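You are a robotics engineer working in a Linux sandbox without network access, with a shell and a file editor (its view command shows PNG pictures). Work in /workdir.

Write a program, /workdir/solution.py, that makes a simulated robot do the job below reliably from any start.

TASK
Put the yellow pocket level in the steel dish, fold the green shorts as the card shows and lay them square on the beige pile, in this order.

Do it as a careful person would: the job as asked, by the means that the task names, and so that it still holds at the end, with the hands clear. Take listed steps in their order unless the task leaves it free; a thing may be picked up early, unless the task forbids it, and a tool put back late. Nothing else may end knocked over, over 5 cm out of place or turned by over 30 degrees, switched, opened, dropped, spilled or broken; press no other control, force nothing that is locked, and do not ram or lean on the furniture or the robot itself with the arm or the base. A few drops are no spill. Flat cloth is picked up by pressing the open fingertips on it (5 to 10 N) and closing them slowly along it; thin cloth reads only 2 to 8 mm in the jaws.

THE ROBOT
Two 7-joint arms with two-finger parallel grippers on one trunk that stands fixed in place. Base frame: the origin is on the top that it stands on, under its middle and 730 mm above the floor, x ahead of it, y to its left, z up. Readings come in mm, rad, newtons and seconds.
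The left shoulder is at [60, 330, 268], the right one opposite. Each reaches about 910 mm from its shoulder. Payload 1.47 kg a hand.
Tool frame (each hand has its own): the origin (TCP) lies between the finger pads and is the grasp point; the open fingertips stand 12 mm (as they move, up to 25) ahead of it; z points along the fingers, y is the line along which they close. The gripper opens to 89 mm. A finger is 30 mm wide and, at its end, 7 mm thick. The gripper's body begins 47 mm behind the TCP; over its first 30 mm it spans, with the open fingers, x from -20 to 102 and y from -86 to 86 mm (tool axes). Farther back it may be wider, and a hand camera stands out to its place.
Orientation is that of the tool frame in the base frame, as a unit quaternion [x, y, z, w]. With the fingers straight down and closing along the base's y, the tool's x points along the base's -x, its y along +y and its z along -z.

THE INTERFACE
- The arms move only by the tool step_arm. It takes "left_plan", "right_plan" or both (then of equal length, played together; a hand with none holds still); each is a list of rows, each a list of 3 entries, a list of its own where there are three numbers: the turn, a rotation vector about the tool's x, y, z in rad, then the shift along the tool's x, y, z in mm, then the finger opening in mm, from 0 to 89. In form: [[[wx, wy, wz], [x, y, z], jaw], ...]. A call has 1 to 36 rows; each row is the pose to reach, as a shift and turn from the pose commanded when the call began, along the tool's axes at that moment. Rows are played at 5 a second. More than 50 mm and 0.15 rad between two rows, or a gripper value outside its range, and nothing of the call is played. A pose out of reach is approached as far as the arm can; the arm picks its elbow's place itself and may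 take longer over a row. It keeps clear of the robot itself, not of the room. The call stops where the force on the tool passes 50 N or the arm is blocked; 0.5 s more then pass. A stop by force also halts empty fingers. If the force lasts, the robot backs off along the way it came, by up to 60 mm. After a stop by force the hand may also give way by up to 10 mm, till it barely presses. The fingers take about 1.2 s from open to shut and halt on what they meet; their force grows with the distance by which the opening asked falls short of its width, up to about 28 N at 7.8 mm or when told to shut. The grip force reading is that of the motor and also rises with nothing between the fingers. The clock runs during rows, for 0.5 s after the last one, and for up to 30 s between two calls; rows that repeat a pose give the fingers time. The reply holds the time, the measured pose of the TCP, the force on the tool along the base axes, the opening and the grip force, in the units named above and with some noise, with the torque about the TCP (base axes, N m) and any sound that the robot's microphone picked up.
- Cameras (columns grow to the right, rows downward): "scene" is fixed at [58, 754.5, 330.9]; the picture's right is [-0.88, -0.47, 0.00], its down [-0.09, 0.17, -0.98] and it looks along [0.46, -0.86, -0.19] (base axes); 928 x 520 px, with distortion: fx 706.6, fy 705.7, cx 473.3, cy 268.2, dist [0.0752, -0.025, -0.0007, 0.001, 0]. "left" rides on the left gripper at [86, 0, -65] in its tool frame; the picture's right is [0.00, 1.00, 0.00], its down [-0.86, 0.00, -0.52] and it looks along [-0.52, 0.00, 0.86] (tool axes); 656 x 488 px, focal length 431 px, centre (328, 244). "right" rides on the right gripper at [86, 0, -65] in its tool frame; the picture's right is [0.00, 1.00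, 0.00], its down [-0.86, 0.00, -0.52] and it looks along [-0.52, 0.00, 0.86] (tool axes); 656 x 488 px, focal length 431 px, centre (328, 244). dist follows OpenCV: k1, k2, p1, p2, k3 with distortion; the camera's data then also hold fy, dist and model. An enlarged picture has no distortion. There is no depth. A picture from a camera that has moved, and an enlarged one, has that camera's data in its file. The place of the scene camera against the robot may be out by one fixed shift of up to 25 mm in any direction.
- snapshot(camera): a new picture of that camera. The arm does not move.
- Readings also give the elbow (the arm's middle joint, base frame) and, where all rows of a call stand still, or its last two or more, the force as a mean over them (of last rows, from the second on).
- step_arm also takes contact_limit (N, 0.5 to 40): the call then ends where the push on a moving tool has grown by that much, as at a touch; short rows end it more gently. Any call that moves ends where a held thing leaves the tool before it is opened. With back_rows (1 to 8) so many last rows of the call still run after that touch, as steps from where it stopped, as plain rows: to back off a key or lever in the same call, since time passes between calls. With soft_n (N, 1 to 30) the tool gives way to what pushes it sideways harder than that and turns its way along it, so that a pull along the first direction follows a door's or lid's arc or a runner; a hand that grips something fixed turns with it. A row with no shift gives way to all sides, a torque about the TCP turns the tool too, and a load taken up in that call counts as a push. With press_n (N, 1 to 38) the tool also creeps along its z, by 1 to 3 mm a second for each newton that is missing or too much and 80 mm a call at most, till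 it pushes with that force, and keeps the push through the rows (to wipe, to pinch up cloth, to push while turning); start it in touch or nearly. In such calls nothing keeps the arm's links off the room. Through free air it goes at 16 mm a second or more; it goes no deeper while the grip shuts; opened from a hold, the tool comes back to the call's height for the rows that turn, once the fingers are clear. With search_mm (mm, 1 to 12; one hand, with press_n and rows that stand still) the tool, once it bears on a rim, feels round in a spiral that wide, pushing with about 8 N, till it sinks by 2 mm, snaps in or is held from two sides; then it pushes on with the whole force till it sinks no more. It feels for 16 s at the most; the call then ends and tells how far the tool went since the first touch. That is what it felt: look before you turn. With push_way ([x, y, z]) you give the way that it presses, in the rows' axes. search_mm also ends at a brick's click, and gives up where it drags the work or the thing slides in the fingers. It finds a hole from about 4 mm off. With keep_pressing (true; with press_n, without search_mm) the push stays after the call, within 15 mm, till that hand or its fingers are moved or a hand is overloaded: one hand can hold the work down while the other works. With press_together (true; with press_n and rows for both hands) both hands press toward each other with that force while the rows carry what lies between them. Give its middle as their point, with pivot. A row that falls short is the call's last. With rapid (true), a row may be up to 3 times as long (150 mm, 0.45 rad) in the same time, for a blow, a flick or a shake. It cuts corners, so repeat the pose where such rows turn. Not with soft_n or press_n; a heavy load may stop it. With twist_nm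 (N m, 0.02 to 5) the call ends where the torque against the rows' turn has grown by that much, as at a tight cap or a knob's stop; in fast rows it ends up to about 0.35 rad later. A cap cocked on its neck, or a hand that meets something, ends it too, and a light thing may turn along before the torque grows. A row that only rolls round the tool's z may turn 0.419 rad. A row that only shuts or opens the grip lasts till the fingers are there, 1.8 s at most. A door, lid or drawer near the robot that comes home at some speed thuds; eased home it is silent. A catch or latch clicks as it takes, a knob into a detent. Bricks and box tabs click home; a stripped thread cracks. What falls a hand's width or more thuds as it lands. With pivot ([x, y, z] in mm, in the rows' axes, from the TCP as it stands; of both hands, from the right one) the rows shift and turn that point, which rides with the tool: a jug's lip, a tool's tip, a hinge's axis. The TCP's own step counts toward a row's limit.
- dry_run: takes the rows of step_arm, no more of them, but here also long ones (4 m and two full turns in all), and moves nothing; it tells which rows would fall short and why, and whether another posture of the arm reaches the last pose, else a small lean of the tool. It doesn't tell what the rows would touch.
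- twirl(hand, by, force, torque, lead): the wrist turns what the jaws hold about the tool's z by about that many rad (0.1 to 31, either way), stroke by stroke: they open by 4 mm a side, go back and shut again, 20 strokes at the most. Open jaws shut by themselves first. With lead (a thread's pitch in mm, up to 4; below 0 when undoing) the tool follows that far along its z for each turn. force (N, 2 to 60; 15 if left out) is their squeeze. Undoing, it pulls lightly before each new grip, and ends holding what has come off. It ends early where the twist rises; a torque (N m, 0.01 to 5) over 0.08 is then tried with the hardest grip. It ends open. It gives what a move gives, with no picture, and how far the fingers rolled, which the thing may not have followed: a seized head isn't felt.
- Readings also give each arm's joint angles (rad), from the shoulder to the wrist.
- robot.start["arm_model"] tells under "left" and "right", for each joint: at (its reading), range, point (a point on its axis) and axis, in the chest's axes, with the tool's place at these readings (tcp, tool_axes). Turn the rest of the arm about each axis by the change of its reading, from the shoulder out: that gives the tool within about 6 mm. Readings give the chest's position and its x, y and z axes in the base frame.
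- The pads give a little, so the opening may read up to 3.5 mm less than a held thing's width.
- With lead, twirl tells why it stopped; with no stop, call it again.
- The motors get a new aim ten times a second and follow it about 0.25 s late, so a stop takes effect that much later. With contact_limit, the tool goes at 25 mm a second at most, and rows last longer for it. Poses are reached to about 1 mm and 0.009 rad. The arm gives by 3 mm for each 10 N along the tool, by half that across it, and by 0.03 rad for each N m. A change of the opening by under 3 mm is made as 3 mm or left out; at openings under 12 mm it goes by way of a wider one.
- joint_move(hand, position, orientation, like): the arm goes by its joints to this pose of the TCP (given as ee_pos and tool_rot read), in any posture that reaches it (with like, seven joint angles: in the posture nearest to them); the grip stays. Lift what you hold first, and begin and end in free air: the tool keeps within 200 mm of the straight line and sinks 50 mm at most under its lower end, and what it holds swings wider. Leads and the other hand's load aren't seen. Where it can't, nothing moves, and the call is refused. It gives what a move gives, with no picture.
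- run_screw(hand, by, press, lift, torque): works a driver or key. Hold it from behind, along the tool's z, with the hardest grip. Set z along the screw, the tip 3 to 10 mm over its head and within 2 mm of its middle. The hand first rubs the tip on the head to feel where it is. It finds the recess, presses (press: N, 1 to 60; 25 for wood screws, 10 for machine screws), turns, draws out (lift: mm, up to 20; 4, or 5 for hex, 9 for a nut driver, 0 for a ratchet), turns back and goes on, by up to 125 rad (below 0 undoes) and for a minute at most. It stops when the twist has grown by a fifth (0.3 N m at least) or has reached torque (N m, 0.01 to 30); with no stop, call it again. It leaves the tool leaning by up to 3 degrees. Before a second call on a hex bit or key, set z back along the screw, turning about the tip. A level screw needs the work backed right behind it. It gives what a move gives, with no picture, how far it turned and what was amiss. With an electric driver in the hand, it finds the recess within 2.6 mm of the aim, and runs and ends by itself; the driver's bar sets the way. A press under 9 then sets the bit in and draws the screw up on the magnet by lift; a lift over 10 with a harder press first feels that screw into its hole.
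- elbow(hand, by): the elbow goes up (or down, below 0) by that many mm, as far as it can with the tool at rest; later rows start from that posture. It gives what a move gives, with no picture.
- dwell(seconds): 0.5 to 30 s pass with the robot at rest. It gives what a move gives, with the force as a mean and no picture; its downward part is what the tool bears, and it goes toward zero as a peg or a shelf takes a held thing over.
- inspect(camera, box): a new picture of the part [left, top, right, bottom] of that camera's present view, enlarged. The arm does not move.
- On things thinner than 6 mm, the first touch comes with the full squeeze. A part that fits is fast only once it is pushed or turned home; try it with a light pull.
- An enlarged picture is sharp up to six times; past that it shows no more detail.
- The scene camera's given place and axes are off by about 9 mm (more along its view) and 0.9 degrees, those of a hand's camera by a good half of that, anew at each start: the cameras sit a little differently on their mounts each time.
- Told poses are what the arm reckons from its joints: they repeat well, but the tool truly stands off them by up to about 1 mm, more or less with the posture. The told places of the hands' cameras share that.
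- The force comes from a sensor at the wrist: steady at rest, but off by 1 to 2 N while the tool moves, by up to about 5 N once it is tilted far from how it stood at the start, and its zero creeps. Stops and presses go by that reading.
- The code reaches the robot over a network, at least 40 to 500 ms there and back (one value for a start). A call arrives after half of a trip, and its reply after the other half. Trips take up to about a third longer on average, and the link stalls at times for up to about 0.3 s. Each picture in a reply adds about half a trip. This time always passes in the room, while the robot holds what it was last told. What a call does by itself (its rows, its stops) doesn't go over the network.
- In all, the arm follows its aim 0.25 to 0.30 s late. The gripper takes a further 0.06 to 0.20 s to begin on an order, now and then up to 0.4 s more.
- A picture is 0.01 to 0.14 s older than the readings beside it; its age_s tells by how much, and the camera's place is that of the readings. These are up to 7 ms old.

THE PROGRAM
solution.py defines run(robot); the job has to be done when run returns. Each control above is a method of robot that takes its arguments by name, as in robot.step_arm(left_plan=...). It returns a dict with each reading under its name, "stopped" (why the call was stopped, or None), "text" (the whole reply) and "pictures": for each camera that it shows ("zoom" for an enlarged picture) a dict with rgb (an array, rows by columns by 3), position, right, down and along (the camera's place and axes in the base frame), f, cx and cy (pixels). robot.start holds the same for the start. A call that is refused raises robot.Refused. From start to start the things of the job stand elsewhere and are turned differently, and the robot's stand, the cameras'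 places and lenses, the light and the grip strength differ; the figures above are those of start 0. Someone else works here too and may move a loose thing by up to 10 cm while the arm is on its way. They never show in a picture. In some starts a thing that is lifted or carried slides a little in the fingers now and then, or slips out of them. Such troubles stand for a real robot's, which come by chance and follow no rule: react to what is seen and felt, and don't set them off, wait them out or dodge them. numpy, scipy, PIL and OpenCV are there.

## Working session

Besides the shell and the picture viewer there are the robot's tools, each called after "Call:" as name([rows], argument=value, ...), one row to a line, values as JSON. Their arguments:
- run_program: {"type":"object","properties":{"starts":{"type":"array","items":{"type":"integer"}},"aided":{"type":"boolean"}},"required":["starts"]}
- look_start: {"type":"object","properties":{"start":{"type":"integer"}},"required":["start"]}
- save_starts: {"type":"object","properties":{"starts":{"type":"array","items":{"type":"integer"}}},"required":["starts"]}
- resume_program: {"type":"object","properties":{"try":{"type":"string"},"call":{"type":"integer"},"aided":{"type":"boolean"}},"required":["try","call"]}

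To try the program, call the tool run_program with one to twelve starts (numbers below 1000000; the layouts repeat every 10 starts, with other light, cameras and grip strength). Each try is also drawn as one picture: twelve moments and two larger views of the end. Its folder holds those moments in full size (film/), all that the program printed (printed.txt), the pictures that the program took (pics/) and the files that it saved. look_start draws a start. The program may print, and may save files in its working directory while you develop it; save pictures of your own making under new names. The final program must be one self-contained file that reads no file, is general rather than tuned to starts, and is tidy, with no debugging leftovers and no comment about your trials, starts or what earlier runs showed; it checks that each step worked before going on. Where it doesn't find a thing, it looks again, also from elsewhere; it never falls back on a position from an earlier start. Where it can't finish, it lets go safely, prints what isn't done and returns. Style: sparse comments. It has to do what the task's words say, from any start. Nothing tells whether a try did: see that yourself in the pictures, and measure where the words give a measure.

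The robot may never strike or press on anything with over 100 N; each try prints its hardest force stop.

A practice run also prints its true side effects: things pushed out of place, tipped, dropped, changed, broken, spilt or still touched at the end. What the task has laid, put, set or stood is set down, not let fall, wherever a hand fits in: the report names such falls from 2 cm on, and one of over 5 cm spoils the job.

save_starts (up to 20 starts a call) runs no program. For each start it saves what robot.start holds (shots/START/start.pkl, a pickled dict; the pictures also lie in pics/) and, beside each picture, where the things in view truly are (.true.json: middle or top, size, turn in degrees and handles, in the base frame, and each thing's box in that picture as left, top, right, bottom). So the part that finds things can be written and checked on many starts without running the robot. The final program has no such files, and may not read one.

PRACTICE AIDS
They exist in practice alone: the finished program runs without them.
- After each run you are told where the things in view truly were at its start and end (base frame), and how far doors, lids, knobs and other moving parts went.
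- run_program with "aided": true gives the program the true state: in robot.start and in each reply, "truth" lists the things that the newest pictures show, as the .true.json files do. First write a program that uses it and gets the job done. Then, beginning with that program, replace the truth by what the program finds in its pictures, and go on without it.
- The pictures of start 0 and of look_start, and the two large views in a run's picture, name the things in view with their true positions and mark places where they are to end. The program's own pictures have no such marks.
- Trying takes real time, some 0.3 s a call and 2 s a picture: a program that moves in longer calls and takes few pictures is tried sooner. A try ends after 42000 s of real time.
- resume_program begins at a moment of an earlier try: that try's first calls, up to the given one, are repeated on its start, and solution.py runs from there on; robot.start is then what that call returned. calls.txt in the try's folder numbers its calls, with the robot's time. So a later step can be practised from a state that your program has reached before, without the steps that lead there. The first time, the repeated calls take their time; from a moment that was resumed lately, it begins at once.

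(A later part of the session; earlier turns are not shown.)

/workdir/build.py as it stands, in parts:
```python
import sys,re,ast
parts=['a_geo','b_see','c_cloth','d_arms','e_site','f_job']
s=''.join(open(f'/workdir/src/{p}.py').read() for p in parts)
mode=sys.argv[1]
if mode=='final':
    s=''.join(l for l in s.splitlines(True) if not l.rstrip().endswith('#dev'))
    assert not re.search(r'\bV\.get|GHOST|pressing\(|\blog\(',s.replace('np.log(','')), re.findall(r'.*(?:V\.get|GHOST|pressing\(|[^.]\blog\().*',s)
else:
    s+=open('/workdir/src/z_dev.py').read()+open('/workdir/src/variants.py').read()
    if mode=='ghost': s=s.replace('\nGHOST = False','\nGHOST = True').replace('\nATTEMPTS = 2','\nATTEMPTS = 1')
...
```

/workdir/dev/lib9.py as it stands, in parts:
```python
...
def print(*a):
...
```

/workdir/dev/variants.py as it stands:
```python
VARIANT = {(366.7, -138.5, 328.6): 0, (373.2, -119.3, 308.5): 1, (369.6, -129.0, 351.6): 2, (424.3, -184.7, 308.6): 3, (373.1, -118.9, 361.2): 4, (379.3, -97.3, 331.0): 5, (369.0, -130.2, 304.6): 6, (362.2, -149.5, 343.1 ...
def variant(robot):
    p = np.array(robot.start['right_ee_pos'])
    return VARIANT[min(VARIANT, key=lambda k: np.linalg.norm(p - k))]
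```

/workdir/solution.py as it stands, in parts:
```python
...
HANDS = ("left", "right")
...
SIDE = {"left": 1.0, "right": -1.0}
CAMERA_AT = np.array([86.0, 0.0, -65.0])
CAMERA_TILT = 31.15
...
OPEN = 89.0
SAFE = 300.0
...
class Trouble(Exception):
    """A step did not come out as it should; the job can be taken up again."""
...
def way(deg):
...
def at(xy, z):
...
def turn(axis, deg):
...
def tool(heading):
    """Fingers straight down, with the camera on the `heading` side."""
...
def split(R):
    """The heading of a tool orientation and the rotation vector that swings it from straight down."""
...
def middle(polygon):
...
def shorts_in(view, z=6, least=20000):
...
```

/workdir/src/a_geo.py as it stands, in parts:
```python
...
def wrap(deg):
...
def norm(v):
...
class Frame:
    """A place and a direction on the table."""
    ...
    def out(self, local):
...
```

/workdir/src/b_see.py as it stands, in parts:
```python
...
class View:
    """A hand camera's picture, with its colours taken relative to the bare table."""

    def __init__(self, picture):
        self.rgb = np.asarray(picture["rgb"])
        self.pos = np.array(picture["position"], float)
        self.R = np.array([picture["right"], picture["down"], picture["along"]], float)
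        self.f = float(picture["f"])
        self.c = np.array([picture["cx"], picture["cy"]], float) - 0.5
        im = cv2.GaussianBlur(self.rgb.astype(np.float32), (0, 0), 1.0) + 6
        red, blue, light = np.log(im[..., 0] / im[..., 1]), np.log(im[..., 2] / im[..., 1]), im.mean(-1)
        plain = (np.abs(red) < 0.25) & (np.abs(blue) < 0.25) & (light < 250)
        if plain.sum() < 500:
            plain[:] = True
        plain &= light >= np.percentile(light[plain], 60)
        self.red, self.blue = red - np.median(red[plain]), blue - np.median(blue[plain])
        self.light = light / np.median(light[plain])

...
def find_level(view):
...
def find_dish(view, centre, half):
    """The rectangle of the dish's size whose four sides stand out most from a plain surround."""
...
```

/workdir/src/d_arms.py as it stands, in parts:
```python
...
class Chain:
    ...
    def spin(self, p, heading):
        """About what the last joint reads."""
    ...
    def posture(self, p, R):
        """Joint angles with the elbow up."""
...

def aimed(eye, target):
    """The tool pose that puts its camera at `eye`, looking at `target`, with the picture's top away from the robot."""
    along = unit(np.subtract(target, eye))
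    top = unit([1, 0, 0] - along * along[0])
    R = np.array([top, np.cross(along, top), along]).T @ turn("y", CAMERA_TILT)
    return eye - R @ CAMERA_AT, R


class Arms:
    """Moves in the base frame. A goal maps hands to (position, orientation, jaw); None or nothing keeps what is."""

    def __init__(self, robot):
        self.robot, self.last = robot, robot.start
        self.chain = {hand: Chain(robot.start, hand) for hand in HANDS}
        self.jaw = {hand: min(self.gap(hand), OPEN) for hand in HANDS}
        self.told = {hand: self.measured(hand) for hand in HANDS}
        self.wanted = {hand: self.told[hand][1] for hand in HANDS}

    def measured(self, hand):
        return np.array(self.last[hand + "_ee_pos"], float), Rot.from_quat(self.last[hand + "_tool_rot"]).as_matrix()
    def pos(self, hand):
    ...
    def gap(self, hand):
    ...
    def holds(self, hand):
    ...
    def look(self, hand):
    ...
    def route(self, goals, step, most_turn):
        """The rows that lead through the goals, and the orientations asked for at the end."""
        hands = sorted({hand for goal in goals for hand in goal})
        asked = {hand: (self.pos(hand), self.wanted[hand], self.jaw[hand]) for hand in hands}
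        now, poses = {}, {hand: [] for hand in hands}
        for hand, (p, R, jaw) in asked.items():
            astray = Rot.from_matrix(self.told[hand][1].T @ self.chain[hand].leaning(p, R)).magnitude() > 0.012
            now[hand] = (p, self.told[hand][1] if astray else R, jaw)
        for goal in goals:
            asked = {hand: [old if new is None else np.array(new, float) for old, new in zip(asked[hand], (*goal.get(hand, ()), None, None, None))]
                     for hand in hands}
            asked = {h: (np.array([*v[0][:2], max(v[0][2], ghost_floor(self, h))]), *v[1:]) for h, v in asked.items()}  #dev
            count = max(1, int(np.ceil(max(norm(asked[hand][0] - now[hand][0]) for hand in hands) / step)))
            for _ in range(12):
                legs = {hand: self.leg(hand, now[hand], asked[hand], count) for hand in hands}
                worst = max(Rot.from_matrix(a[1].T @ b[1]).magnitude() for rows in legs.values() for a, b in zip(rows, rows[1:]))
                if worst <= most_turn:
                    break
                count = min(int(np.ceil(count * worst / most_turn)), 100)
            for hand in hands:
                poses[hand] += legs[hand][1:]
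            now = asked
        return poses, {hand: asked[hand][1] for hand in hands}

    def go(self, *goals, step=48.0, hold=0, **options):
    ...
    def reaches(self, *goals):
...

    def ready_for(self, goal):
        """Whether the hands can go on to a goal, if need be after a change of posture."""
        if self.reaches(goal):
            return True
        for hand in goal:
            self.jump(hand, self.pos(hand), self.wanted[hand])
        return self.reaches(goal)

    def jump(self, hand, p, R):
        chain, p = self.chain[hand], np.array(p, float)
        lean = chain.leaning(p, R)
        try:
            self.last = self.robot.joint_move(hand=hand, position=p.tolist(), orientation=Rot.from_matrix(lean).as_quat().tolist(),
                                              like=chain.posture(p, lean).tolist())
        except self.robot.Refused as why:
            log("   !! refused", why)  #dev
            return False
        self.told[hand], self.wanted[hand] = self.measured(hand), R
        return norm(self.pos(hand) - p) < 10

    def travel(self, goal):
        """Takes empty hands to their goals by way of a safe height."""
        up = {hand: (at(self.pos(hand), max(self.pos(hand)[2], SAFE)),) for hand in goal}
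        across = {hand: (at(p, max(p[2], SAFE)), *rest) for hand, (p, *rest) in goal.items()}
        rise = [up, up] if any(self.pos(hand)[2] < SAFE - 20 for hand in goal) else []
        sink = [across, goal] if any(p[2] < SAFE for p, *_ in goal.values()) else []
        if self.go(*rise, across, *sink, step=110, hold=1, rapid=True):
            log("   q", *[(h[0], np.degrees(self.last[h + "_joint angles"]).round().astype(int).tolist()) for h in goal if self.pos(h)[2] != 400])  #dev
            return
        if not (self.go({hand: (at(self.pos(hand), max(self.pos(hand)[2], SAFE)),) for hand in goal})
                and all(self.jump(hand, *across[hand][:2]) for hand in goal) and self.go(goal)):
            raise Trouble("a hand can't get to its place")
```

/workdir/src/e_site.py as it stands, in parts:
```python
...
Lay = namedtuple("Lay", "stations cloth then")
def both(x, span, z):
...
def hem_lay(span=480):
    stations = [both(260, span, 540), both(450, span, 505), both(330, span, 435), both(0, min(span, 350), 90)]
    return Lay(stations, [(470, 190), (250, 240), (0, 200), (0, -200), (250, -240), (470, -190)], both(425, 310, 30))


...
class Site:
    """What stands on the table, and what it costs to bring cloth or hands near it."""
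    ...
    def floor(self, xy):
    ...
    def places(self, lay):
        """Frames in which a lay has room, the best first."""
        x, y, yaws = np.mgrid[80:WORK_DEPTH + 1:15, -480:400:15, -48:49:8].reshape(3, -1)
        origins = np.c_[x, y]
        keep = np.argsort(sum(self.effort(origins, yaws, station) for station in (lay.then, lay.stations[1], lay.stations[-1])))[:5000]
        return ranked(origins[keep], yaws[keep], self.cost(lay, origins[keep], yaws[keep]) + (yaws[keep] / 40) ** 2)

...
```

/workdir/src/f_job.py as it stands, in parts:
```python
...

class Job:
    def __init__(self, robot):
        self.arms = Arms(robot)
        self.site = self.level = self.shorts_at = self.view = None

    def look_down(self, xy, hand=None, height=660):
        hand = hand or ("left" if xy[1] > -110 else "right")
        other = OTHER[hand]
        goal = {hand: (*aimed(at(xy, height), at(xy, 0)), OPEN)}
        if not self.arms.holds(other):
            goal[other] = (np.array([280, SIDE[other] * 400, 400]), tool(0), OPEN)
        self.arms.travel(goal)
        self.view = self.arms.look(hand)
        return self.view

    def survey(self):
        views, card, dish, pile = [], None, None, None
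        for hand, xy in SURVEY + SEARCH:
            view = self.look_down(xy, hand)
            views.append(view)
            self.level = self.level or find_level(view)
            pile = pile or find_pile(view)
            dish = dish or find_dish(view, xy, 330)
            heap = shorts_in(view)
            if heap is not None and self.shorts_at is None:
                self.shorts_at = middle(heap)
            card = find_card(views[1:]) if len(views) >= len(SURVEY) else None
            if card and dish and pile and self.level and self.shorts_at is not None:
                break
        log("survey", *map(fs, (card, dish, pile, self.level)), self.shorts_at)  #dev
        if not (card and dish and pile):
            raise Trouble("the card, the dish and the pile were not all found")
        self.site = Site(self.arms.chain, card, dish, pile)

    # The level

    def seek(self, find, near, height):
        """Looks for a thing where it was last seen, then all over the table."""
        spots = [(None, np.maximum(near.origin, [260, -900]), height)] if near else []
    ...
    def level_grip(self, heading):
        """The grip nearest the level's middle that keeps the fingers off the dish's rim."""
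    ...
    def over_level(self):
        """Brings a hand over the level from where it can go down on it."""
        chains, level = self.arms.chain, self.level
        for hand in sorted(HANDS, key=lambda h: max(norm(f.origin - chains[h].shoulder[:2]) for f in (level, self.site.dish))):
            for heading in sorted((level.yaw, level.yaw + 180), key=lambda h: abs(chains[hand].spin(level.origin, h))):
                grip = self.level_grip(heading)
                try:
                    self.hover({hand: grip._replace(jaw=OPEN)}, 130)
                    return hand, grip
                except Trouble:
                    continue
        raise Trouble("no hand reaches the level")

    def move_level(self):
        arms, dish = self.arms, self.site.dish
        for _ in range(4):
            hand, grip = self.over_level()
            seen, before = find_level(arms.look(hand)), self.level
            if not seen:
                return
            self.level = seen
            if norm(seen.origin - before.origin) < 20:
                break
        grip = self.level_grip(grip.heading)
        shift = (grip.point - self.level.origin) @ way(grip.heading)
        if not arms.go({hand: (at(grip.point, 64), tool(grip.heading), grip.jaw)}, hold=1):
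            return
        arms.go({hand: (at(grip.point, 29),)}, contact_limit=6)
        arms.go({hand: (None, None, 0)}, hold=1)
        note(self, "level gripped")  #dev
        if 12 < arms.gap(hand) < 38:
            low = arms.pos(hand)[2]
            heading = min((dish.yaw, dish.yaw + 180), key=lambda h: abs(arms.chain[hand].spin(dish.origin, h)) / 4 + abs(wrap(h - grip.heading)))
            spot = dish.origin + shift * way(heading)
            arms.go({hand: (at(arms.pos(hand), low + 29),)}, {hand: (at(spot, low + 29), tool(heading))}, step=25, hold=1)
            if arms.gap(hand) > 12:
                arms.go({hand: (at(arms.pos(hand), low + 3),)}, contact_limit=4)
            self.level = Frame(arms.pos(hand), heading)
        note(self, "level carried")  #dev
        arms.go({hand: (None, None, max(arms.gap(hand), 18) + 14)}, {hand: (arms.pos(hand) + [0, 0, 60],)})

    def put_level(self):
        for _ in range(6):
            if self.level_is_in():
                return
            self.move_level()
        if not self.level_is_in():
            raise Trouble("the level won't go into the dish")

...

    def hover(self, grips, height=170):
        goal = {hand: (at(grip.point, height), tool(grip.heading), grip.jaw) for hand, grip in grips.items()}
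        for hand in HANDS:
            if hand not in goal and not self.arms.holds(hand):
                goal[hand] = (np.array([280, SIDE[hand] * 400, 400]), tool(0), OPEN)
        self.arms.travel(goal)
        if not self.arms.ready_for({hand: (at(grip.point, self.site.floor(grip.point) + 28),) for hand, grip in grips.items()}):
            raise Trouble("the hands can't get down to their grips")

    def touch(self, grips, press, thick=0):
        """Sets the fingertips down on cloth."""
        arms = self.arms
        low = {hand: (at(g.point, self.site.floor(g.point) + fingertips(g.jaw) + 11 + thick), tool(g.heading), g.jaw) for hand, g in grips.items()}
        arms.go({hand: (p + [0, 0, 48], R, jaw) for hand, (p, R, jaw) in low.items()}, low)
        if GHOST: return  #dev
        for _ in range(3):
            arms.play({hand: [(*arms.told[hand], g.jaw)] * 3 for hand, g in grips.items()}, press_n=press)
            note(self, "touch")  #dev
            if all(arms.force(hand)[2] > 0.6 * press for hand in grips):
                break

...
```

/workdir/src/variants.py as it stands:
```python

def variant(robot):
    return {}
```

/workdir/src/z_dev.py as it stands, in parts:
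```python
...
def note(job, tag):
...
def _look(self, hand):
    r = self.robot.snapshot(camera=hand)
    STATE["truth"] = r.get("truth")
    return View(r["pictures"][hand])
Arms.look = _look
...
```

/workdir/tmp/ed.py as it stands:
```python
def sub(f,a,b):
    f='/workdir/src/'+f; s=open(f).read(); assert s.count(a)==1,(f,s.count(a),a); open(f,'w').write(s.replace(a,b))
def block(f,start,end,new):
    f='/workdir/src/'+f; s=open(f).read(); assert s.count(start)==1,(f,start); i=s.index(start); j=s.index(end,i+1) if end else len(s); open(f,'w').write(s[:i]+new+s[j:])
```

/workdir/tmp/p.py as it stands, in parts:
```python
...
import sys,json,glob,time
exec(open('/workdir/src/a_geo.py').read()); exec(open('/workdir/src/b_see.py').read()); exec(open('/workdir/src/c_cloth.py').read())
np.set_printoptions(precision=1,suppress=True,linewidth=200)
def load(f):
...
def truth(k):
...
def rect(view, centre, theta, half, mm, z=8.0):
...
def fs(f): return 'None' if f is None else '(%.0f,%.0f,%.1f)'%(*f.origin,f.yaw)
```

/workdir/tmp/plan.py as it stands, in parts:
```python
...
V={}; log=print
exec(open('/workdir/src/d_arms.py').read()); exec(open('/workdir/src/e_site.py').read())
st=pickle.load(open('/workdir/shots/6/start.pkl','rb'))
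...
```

```bash
cd /workdir; for s in 20 21 27 28 29; do echo "=== $s"; grep -E "!!|\?\?|place|drag |TROUBLE|END|survey|^level|level (gr|ca)" runs/022_start$s/log.txt | cut -c1-250; done; echo; grep -E "   q|==" runs/022_start28/log.txt | tr '\n' ' ' | sed 's/   q//g; s/real=[0-9]* area [0-9]*/\n/g' | cut -c1-900
```

```text
=== 20
survey (607,131,-5.0) (408,-610,155.0) (230,413,-4.7) (281,-406,144.6) [ 341.4 -127.4]
level (280,-405,144.8) dish (406,-612,155.0) [190.9 131.5]
   level gripped t=18.4 real=58 | r [276, -402, 29] g18.1 F[0.4, 0.2, 0.1]
   level carried t=23.3 real=80 | r [406, -612, 33] g18.1 F[0.8, -0.1, 1.0]
level (409,-616,153.3) dish (410,-606,155.0) [-36.4 -29.7]
   place [245. -30.] -8 cost 0.9
   place [ 515. -210.] 16 cost 3.8
   place [ 140. -300.] 0 cost 5.6
   !! None left hand out of reach, approached as far as the arm can: row 3 (row 3: the arm would meet the other arm; short by 17.0 mm and 0.0 rad)
   !! None left hand out of reach, approached as far as the arm can: row 1 (row 1: the arm would meet the other arm; short by 61.0 mm and 0.0 rad)
   place [ 470. -345.] -48 cost 34.2
   place [455. -60.] -48 cost 40.6
   place [111.4  94.7] -11 cost 3.3
   drag [111.4  94.7] -11.2 grip [147.6 -22. ] bend 0.02 yaws [-11.2  -7.8  -5.3  -4.8  -4.5] for -4.3
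level (409,-615,153.5) dish (418,-612,155.0) [-25.9 -40.1]
=== 21
survey (548,517,5.0) (160,-174,10.0) (125,765,-5.2) (378,-76,138.4) [324.9 207.4]
level (377,-75,138.2) dish (150,-170,10.0) [157.9 194.7]
   level gripped t=22.2 real=65 | r [370, -72, 29] g17.9 F[-0.1, -0.3, -0.5]
   !! None right hand out of reach, approached as far as the arm can: row 1 (row 1: the arm would meet the robot's body; short by 27.0 mm and 0.017 rad)
   level carried t=28.4 real=93 | r [152, -168, 58] g17.9 F[-0.1, -0.1, -0.9]
level (160,-169,2.8) dish (148,-162,10.0) [-22.3 -44.2]
   place [290. 285.] 0 cost 0.1
   place [590. -30.] 0 cost 0.0
   place [140. -30.] 0 cost 3.8
   place [590.  15.] 0 cost 2.4
   place [365. 225.] 0 cost 15.6
   place [249.6 215.3] -5 cost 3.9
   drag [249.6 215.3] -5.5 grip [ 80.3 -22. ] bend 0.02 yaws [-5.5 -3.8 -2.8 -4.3 -5.3] for -5.0
level (160,-169,3.3) dish (148,-162,10.0) [-22.3 -44.1]
=== 27
survey (623,525,-3.5) (344,-242,115.0) (189,670,-4.0) (200,-190,6.0) [371.8  87.9]
level (197,-186,12.6) dish (342,-240,115.0) [ 47.4 104.2]
   level gripped t=17.7 real=57 | r [195, -187, 28] g18.1 F[0.1, -0.2, -0.1]
   !! stopped in row 1 (right hand): the force on the tool changed by as much as was asked; the commanded pose now lies on the row's line, as far along as the tool got
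   level carried t=22.9 real=77 | r [343, -240, 36] g18.1 F[0.1, -0.2, 0.6]
level (345,-244,115.2) dish (342,-240,115.0) [-38.1 -27.9]
   place [290. 195.] -8 cost 0.1
   place [575. -45.] 0 cost 0.0
   place [95. 15.] 8 cost 2.7
   place [545.  75.] 8 cost 1.9
   !! None right hand out of reach, approached as far as the arm can: row 11 (row 11: joint 1 at its end (1 is at the shoulder); short by 37.0 mm and 0.209 rad)
   place [365. 225.] 0 cost 15.2
   place [280.8 249.5] -5 cost 2.3
   drag [280.8 249.5] -4.5 grip [ 84.8 -22. ] bend 0.02 yaws [-4.5 -3.1 -2.  -3.  -3.7] for -3.9
level (345,-244,115.4) dish (342,-240,115.0) [-38.2 -27.8]
=== 28
survey (618,218,0.0) (412,-312,0.0) (242,468,-0.3) (162,-179,44.7) [358.9 -29.9]
level (159,-174,45.7) dish (414,-312,0.0) [201.1 222.1]
   level gripped t=22.2 real=65 | r [152, -167, 28] g18.0 F[0.3, -0.2, 0.2]
   !! stopped in row 1 (right hand): the force on the tool changed by as much as was asked; the commanded pose now lies on the row's line, as far along as the tool got
   level carried t=27.6 real=88 | r [414, -313, 40] g18.0 F[0.1, 0.0, -0.3]
level (421,-316,0.3) dish (414,-312,0.0) [-26.3 -39.7]
   place [215.  30.] -8 cost 0.5
   place [515. -15.] 16 cost 2.1
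   place [ 110. -270.] 8 cost 20.7
   !! None right hand out of reach, approached as far as the arm can: row 2 (row 2: the arm would meet the robot's body; short by 30.0 mm and 0.052 rad)
   !! None right hand out of reach, approached as far as the arm can: row 1 (row 1: the arm would meet the robot's body; short by 87.0 mm and 0.052 rad)
   !! stopped in row 8 (right hand): the arm was blocked (arm near the robot's body); the commanded pose is now the measured one right hand out of reach, approached as far as the arm can: row 8 (row 8: the arm would meet the robot's body; short by 12
TROUBLE a hand can't get to its place
   !! None right hand out of reach, approached as far as the arm can: row 1 (row 1: the arm would meet the robot's body; short by 7.0 mm and 0.07 rad)
END the shorts are not folded neatly on the pile
   !! None right hand out of reach, approached as far as the arm can: row 1 (row 1: the arm would meet the robot's body; short by 12.0 mm and 0.122 rad)
=== 29
survey (609,384,4.0) (316,-276,10.0) (149,638,9.8) (58,-176,144.6) [328.7  76.7]
level (54,-169,144.7) dish (320,-274,10.0) [235.4 174. ]
   level gripped t=21.2 real=65 | r [64, -171, 29] g0.0 F[0.1, 0.0, 0.0]
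   level carried t=21.2 real=65 | r [64, -171, 29] g0.0 F[0.1, 0.0, 0.0]
level (-32,-186,144.6) dish (320,-274,10.0) [313.5 255.6]
   level gripped t=42.8 real=127 | r [-26, -184, 29] g18.0 F[-0.1, -0.5, 1.8]
   !! stopped in row 1 (right hand): the force on the tool changed by as much as was asked; the commanded pose now lies on the row's line, as far along as the tool got
   level carried t=48.9 real=158 | r [320, -274, 38] g18.0 F[-0.2, 0.3, 0.0]
level (319,-275,10.1) dish (320,-274,10.0) [-34.1 -31.9]
   place [305. 180.] 0 cost 0.2
   place [515.  30.] 16 cost 0.2
   place [110. -15.] -8 cost 6.1
   place [560. -90.] -8 cost 3.2
   place [455. -45.] -48 cost 28.5
   place [165.  220.6] 14 cost 2.6
   drag [165.  220.6] 14.5 grip [120.7 -22. ] bend -0.03 yaws [14.5 11.5  9.5  9.6  9.7] for 9.9
level (319,-274,10.3) dish (320,-274,10.0) [-34.2 -31.8]

 ('r', [3, -48, -1, 101, -1, 108, 2])  ('l', [-23, -52, 34, 97, 23, 95, 16])  ('l', [-11, -43, -26, 100, -1, 93, -35])  ('r', [5, -59, 0, 149, -3, 59, 5])  ('r', [14, -81, 24, 148, 11, 82, 26])  ('r', [38, -64, 23, 176, 22, 69, -6])  ('r', [71, -75, -28, 144, -53, 88, 50])  ('l', [-34, -34, 60, 73, 14, 96, 34]) == k01A t=34.2 
  ('l', [-93, -32, 127, 98, 28, 65, -105])  ('r', [68, -39, 18, 131, -20, 83, 84]) == k02T t=54.4 
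  ('r', [82, -34, -19, 156, -13, 57, 21])  ('l', [-72, 16, 155, 90, -38, 98, 76]) == k03B t=77.3 
  ('l', [-62, 40, 131, 150, -33, 63, 44]) 
```

```bash
cd /workdir; cat > tmp/t3.py <<'E'
exec(open('/workdir/tmp/p.py').read())
log=lambda *a:None
D={0:(407,-601,-113),1:(140,-160,-80),2:(266,-310,-64),3:(318,-234,-178),4:(386,-208,-106),5:(186,-99,114),6:(323,-267,-109),7:(330,-230,-153),8:(400,-306,-91),9:(313,-265,-80)}
print(truth(3)['steel dish'])
tiles=[]
for k in range(10):
    fl=[f for f in sorted(glob.glob(f'/workdir/runs/022_start2{k}/pics/0[01]*t.png')) if '000_' not in f]
    for f in fl:
        v=load(f)
        if abs(v.pos[2]-470)<5 and norm(v.pos[:2]-D[k][:2])<150: break
    d=find_dish(v,v.pos[:2],260)
    print(k,f[-13:],fs(d),d.origin-D[k][:2],wrap(2*(d.yaw-D[k][2]-90))/2)
    im=rect(v,D[k][:2],0,100,0.8,z=20)
    for fr,col in ((d,(0,0,255)),(Frame(D[k][:2],D[k][2]+90),(0,255,0))):
        m=fr.out(np.array([[1,1],[1,-1],[-1,-1],[-1,1]])*[65,50])
        for p in ((100-(m-D[k][:2]))[:,::-1]/0.8).round().astype(int): cv2.circle(im,tuple(map(int,p)),2,col,-1)
    tiles.append(im)
cv2.imwrite('/workdir/tmp/a.png',np.vstack([np.hstack(tiles[:5]),np.hstack(tiles[5:])]))
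E
python3 tmp/t3.py
```

```text
{'name': 'steel dish', 'top': [318.0, -234.0, 4.0], 'size': [94.0, 124.0], 'yaw': -178.0}
0 009_right.png (406,-612,155.0) [ -1.  -10.9] -2.0
1 010_right.png (150,-171,10.0) [ 10.  -10.9] 0.0Traceback (most recent call last):
  File "/workdir/tmp/t3.py", line 12, in <module>
    print(k,f[-13:],fs(d),d.origin-D[k][:2],wrap(2*(d.yaw-D[k][2]-90))/2)
                          ^^^^^^^^
AttributeError: 'NoneType' object has no attribute 'origin'
```

```bash
cd /workdir; cat > tmp/t3.py <<'E'
exec(open('/workdir/tmp/p.py').read())
log=lambda *a:None
D={0:(407,-601,-113),1:(140,-160,-80),2:(266,-310,-64),3:(318,-234,-178),4:(386,-208,-106),5:(186,-99,114),6:(323,-267,-109),7:(330,-230,-153),8:(400,-306,-91),9:(313,-265,-80)}
def pics(k,run='022',n=2):
    out=[]
    for f in sorted(glob.glob(f'/workdir/runs/{run}_start2{k}/pics/0[0-3]*t.json')):
        p=json.load(open(f))['position']
        if '000_' not in f and abs(p[2]-470)<8 and norm(np.array(p[:2])-D[k][:2])<150: out.append(f[:-4]+'png')
    return out[:1]+out[-1:]
if __name__=='__main__':
  tiles=[]
  for k in range(10):
    f=pics(k)[0]; v=load(f)
    d=find_dish(v,v.pos[:2],260)
    print(k,f[-13:],fs(d),d.origin-D[k][:2],wrap(2*(d.yaw-D[k][2]-90))/2)
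    im=rect(v,D[k][:2],0,100,0.8,z=20)
    for fr,col in ((d,(0,0,255)),(Frame(D[k][:2],D[k][2]+90),(0,255,0))):
        m=fr.out(np.array([[1,1],[1,-1],[-1,-1],[-1,1]])*[65,50])
        for p in ((100-(m-D[k][:2]))[:,::-1]/0.8).round().astype(int): cv2.circle(im,tuple(map(int,p)),2,col,-1)
    tiles.append(im)
  cv2.imwrite('/workdir/tmp/a.png',np.vstack([np.hstack(tiles[:5]),np.hstack(tiles[5:])]))
E
python3 tmp/t3.py
```

```text
0 009_right.png (406,-612,155.0) [ -1.  -10.9] -2.0
1 010_right.png (150,-171,10.0) [ 10.  -10.9] 0.0Traceback (most recent call last):
  File "/workdir/tmp/t3.py", line 13, in <module>
    f=pics(k)[0]; v=load(f)
      ~~~~~~~^^^
IndexError: list index out of range
```

```bash
cd /workdir; ls runs/022_start22/pics | head -30 | tr '\n' ' '; for f in runs/022_start22/pics/0[01]*.json; do python3 -c "import json,sys;print('$f'[-14:],json.load(open('$f'))['position'])"; done; head -20 runs/022_start22/log.txt | cut -c1-200
```

```text
000_left.json 000_left.png 000_right.json 000_right.png 000_scene.json 000_scene.png 002_right.json 002_right.png 005_left.json 005_left.png 007_left.json 007_left.png 010_right.json 010_right.png 012_right.json 012_right.png 016_right.json 016_right.png 026_right.json 026_right.png 029_left.json 029_left.png 032_left.json 032_left.png 041_right.json 041_right.png 045_right.json 045_right.png 059_left.json 059_left.png /000_left.json [343.2, 174.7, 348.3]
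000_right.json [332.1, -197.5, 336.3]
000_scene.json [273.7, 1032.9, 483.0]
002_right.json [320.7, -330.9, 648.2]
/005_left.json [331.3, 79.1, 660.1]
/007_left.json [300.8, 560.3, 659.4]
010_right.json [316.2, -316.7, 443.2]
012_right.json [346.4, -122.8, 469.2]
016_right.json [347.6, -39.9, 194.9]
variant {}
   q ('r', [14, -48, -3, 101, -6, 108, 8])
   dish score 0.132
   q ('l', [-17, -48, 34, 97, 17, 93, 21])
   pile miss 21.8
   q ('l', [-4, -46, -28, 100, -5, 93, -31])
   pile miss 1.2
survey (617,405,-3.5) (278,-318,25.0) (233,678,-14.2) (346,-122,86.4) [346.5  82.9]
   q ('r', [14, -63, -3, 139, -5, 98, 11])
   dish score 0.150
   q ('r', [13, -57, 27, 142, 6, 65, 33])
level (342,-125,86.0) dish (270,-322,25.0) [160.4  97.8]
      T yellow pocke centre=[344,-123,16] yaw=-94
      T steel dish top=[266,-310,4] yaw=-64
      T steel dish centre=[266,-310,10] yaw=-64
   q ('r', [33, -15, 3, 150, 1, 45, -51])
   level gripped t=23.3 real=71 | r [345, -126, 29] g17.9 F[-0.1, -0.1, 0.1]
   !! stopped in row 1 (right hand): the force on the tool changed by as much as was asked; the commanded pose now lies on the row's line, as far along as the tool got
   level carried t=29.1 real=97 | r [270, -322, 33] g17.9 F[-0.1, -0.4, 0.6]
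   q ('r', [-3, -63, 4, 138, 2, 100, -1])
```

```bash
cd /workdir; sed -i 's/abs(p\[2\]-470)<8/abs(p[2]-470)<50/' tmp/t3.py; python3 tmp/t3.py
```

```text
0 009_right.png (406,-612,155.0) [ -1.  -10.9] -2.0
1 010_right.png (150,-171,10.0) [ 10.  -10.9] 0.0
2 010_right.png (270,-323,25.0) [  4.2 -12.7] -1.0
3 010_right.png (325,-244,90.0) [ 6.6 -9.6] -2.0
4 009_right.png (381,-212,165.0) [-5.3 -3.6] 1.0
5 010_right.png (202,-113,25.0) [ 16.1 -14.3] 1.0
6 010_right.png (322,-274,160.0) [-1.1 -6.7] -1.0
7 009_right.png (343,-240,115.0) [12.8 -9.8] -2.0
8 009_right.png (414,-313,0.0) [13.8 -6.6] 1.0
9 009_right.png (321,-274,10.0) [ 7.9 -8.5] 0.0
```

View /workdir/tmp/a.png

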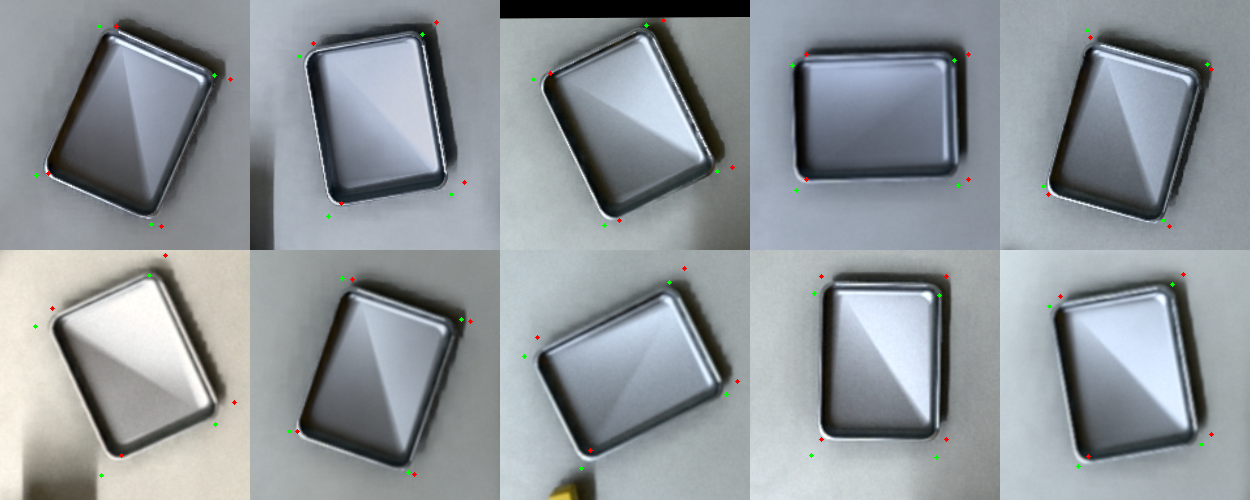

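```bash
cd /workdir; python3 - <<'E'
exec(open('/workdir/tmp/ed.py').read())
A='d_arms.py'; J='f_job.py'
block(A,'def aimed(','class Arms','''def aimed(eye, heading):
    """The tool pose that puts its camera at `eye`, looking straight down."""
    R = tool(heading) @ turn("y", CAMERA_TILT)
    return eye - R @ CAMERA_AT, R


''')
sub(A,'''        self.wanted = {hand: self.told[hand][1] for hand in HANDS}
''','''        self.wanted = {hand: self.told[hand][1] for hand in HANDS}
        self.camera_shift = {hand: np.zeros(2) for hand in HANDS}
''')
sub(A,'''["pictures"][hand])''','''["pictures"][hand], self.camera_shift[hand])''')
sub('z_dev.py','''View(r["pictures"][hand])''','''View(r["pictures"][hand], self.camera_shift[hand])''')
sub('b_see.py','def __init__(self, picture):','def __init__(self, picture, shift=(0, 0)):')
sub('b_see.py','''        self.pos = np.array(picture["position"], float)
        self.R = np.array([picture["right"], picture["down"], picture["along"]], float)
''','''        self.R = np.array([picture["right"], picture["down"], picture["along"]], float)
        self.pos = picture["position"] + np.asarray(shift) @ self.R[:2]
''')
block(A,'    def ready_for(self','    def jump','''    def ready_for(self, *goals):
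        """Whether the hands can go on through the goals, if need be after a change of posture."""
        if self.reaches(*goals):
            return True
        for hand in goals[0]:
            self.jump(hand, self.pos(hand), self.wanted[hand])
        return self.reaches(*goals)

''')
block(A,'    def travel(self',None,'''    def away(self, hand, p, R, distance, by):
        return norm(self.pos(hand) - p) > distance or Rot.from_matrix(self.wanted[hand].T @ R).magnitude() > by

    def travel(self, goal):
        """Takes empty hands to their goals; long ways lead over a safe height and end in a fresh posture."""
        far = [hand for hand, (p, R, _) in goal.items() if self.away(hand, p, R, 130, 0.6)]
        heights = {hand: SAFE if hand in far else p[2] for hand, (p, _, _) in goal.items()}
        rise = {hand: (at(self.pos(hand), z), None, goal[hand][2]) for hand, z in heights.items() if self.pos(hand)[2] < min(z, SAFE) - 20}
        if rise:
            self.go(rise, step=100, hold=1, rapid=True)
        across = {hand: (at(goal[hand][0], max(goal[hand][0][2], SAFE)), goal[hand][1]) for hand in far}
        for _ in range(2):
            across = {hand: pose for hand, pose in across.items() if self.pos(hand)[2] < 110 or not self.jump(hand, *pose)}
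        if across and not self.go(across):
            raise Trouble("a hand can't get to its place")
        rest = {hand: (p, R, jaw) for hand, (p, R, jaw) in goal.items() if self.away(hand, p, R, 4, 0.02) or jaw != self.jaw[hand]}
        if rest and not self.go(rest, step=100, hold=1, rapid=True):
            raise Trouble("a hand can't get to its place")
        log("   q", *[(h[0], np.degrees(self.last[h + "_joint angles"]).round().astype(int).tolist()) for h in goal if abs(self.pos(h)[2] - 400) > 2])  #dev
''')
block(J,'    def look_down(self','    def survey','''    def travel(self, goal):
        """Parks the idle hand and takes the others to their goals."""
        idle = {hand: (np.array([300, SIDE[hand] * 440, 400]), tool(0), OPEN) for hand in HANDS if hand not in goal and not self.arms.holds(hand)}
        self.arms.travel({**idle, **goal})

    def look_down(self, xy, hand=None, height=660, heading=0):
        hand = hand or ("left" if xy[1] > -110 else "right")
        self.travel({hand: (*aimed(at(xy, height), heading), OPEN)})
        self.view = self.arms.look(hand)
        return self.view

    def calibrate(self, hand, xy, locate):
        """Finds how a camera sits on its mount, from one thing seen with the hand turned two ways."""
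        views = [self.look_down(xy, hand, 580, heading) for heading in (-SIDE[hand] * 90, 0)]
        places = [locate(view) for view in views]
        if all(place is not None for place in places):
            shift = np.linalg.solve((views[0].R[:2, :2] - views[1].R[:2, :2]).T, places[1] - places[0])
            log("calibrate", hand, shift, places, [v.pos for v in views])  #dev
            if norm(shift) < 18:
                self.arms.camera_shift[hand] += shift

''')
sub(J,'''        self.site = Site(self.arms.chain, card, dish, pile)
''','''        self.site = Site(self.arms.chain, card, dish, pile)
        if self.shorts_at is not None:
            self.calibrate("left", np.clip(self.shorts_at, [310, 0], [380, 200]), heap_middle)
        if self.level:
            self.calibrate("right", np.clip(self.level.origin, [290, -450], [400, -150]), level_middle)
''')
sub(J,'''            heap = shorts_in(view)
            if heap is not None and self.shorts_at is None:
                self.shorts_at = middle(heap)
''','''            if self.shorts_at is None:
                self.shorts_at = heap_middle(view)
''')
sub(J,'''class Job:''','''def heap_middle(view):
    heap = shorts_in(view, 30)
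    return None if heap is None else middle(heap)


def level_middle(view):
    level = find_level(view)
    return level and level.origin


class Job:''')
block(J,'    def hover(self','    def touch','''    def hover(self, grips, height=170):
        self.travel({hand: (at(grip.point, height), tool(grip.heading), grip.jaw) for hand, grip in grips.items()})
        if not self.arms.ready_for({hand: (at(grip.point, self.site.floor(grip.point) + 28),) for hand, grip in grips.items()}):
            raise Trouble("the hands can't get down to their grips")

''')
block(J,'    def move_level(self','    def put_level','''    def level_way(self, hand, grip):
        """The goals that carry the level, just above the rim, from its grip to the middle of the dish."""
        dish, shift = self.site.dish, (grip.point - self.level.origin) @ way(grip.heading)
        headings = sorted(dish.yaw + np.array([0, 180, 90, -90]),
                          key=lambda h: abs(self.arms.chain[hand].spin(dish.origin, h)) + 400 * abs(way(h) @ dish.axes[1]))
        for heading in headings:
            spot = dish.origin + shift * way(heading)
            goals = [{hand: (at(grip.point, 58),)}, {hand: (at(spot, 58), tool(heading))}, {hand: (at(spot, 32),)}]
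            if self.arms.reaches({hand: (at(grip.point, 29), tool(grip.heading))}, *goals):
                return goals
        raise Trouble("the hand can't take the level to the dish")

    def move_level(self):
        arms = self.arms
        for _ in range(4):
            hand, grip = self.over_level()
            seen, before = find_level(arms.look(hand)), self.level
            if not seen:
                return
            self.level = seen
            if norm(seen.origin - before.origin) < 20:
                break
        grip = self.level_grip(grip.heading)
        lift, across, down = self.level_way(hand, grip)
        if not arms.go({hand: (at(grip.point, 64), tool(grip.heading), grip.jaw)}, hold=1):
            return
        arms.go({hand: (at(grip.point, 29),)}, contact_limit=6)
        arms.go({hand: (None, None, 0)}, hold=1)
        note(self, "level gripped")  #dev
        if 12 < arms.gap(hand) < 38:
            higher = [0, 0, arms.pos(hand)[2] - 29]
            arms.go(*({hand: (goal[hand][0] + higher, *goal[hand][1:])} for goal in (lift, across)), step=25, hold=1)
            if arms.gap(hand) > 12:
                arms.go({hand: (at(arms.pos(hand), down[hand][0][2]) + higher,)}, contact_limit=4)
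            self.level = Frame(arms.pos(hand), split(arms.wanted[hand])[0])
        note(self, "level carried")  #dev
        arms.go({hand: (None, None, max(arms.gap(hand), 18) + 14)}, {hand: (arms.pos(hand) + [0, 0, 60],)})

''')
sub(J,'''                    self.hover({hand: grip._replace(jaw=OPEN)}, 130)
                    return hand, grip''','''                    self.hover({hand: grip._replace(jaw=OPEN)}, 130)
                    self.level_way(hand, grip)
                    return hand, grip''')
sub('e_site.py','''both(330, span, 435), both(0, min(span, 350), 90)]
    return Lay(stations, [(470, 190), (250, 240), (0, 200), (0, -200), (250, -240), (470, -190)]''','''both(330, span, 435), both(150, min(span, 400), 240), both(80, min(span, 350), 90)]
    return Lay(stations, [(470, 190), (250, 240), (60, 200), (60, -200), (250, -240), (470, -190)]''')
E
sed -i 's/        x, y, yaws = np.mgrid\[80:WORK_DEPTH + 1:15/        x, y, yaws = np.mgrid[20:WORK_DEPTH + 1:15/' src/e_site.py; python3 build.py ghost; grep -n "aimed(" solution.py; sed -n '/def hang_and_lay/,/def release/p' src/f_job.py
```

```text
ok 1411
455:def aimed(eye, heading):
820:        self.travel({hand: (*aimed(at(xy, height), heading), OPEN)})
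    def hang_and_lay(self, make_lay, span, most, step):
        """Lifts the cloth with both hands, draws them apart till it is taut, and lays it down."""
        frame = self.room_for(make_lay(most))
        self.carry(frame, make_lay(span).stations[:1])
        while span < most:
            tension = (self.arms.force("right") - self.arms.force("left")) @ unit(self.arms.pos("left") - self.arms.pos("right")) / 2
            if tension > 1.1:
                break
            span = min(span + step, most)
            self.carry(frame, make_lay(span).stations[:1])
        glance(self)  #dev
        self.carry(frame, make_lay(span).stations[1:2], 36)
        self.carry(frame, make_lay(span).stations[2:], 40)
        return frame

    def release(self, hands, jaw=44):
```

```bash
cd /workdir; sed -i 's/max(v\[0\]\[2\], ghost_floor(self, h))/max(v[0][2], -99 if most_turn == 0.5 else ghost_floor(self, h))/' src/d_arms.py; python3 build.py ghost
```

```text
ok 1411
```

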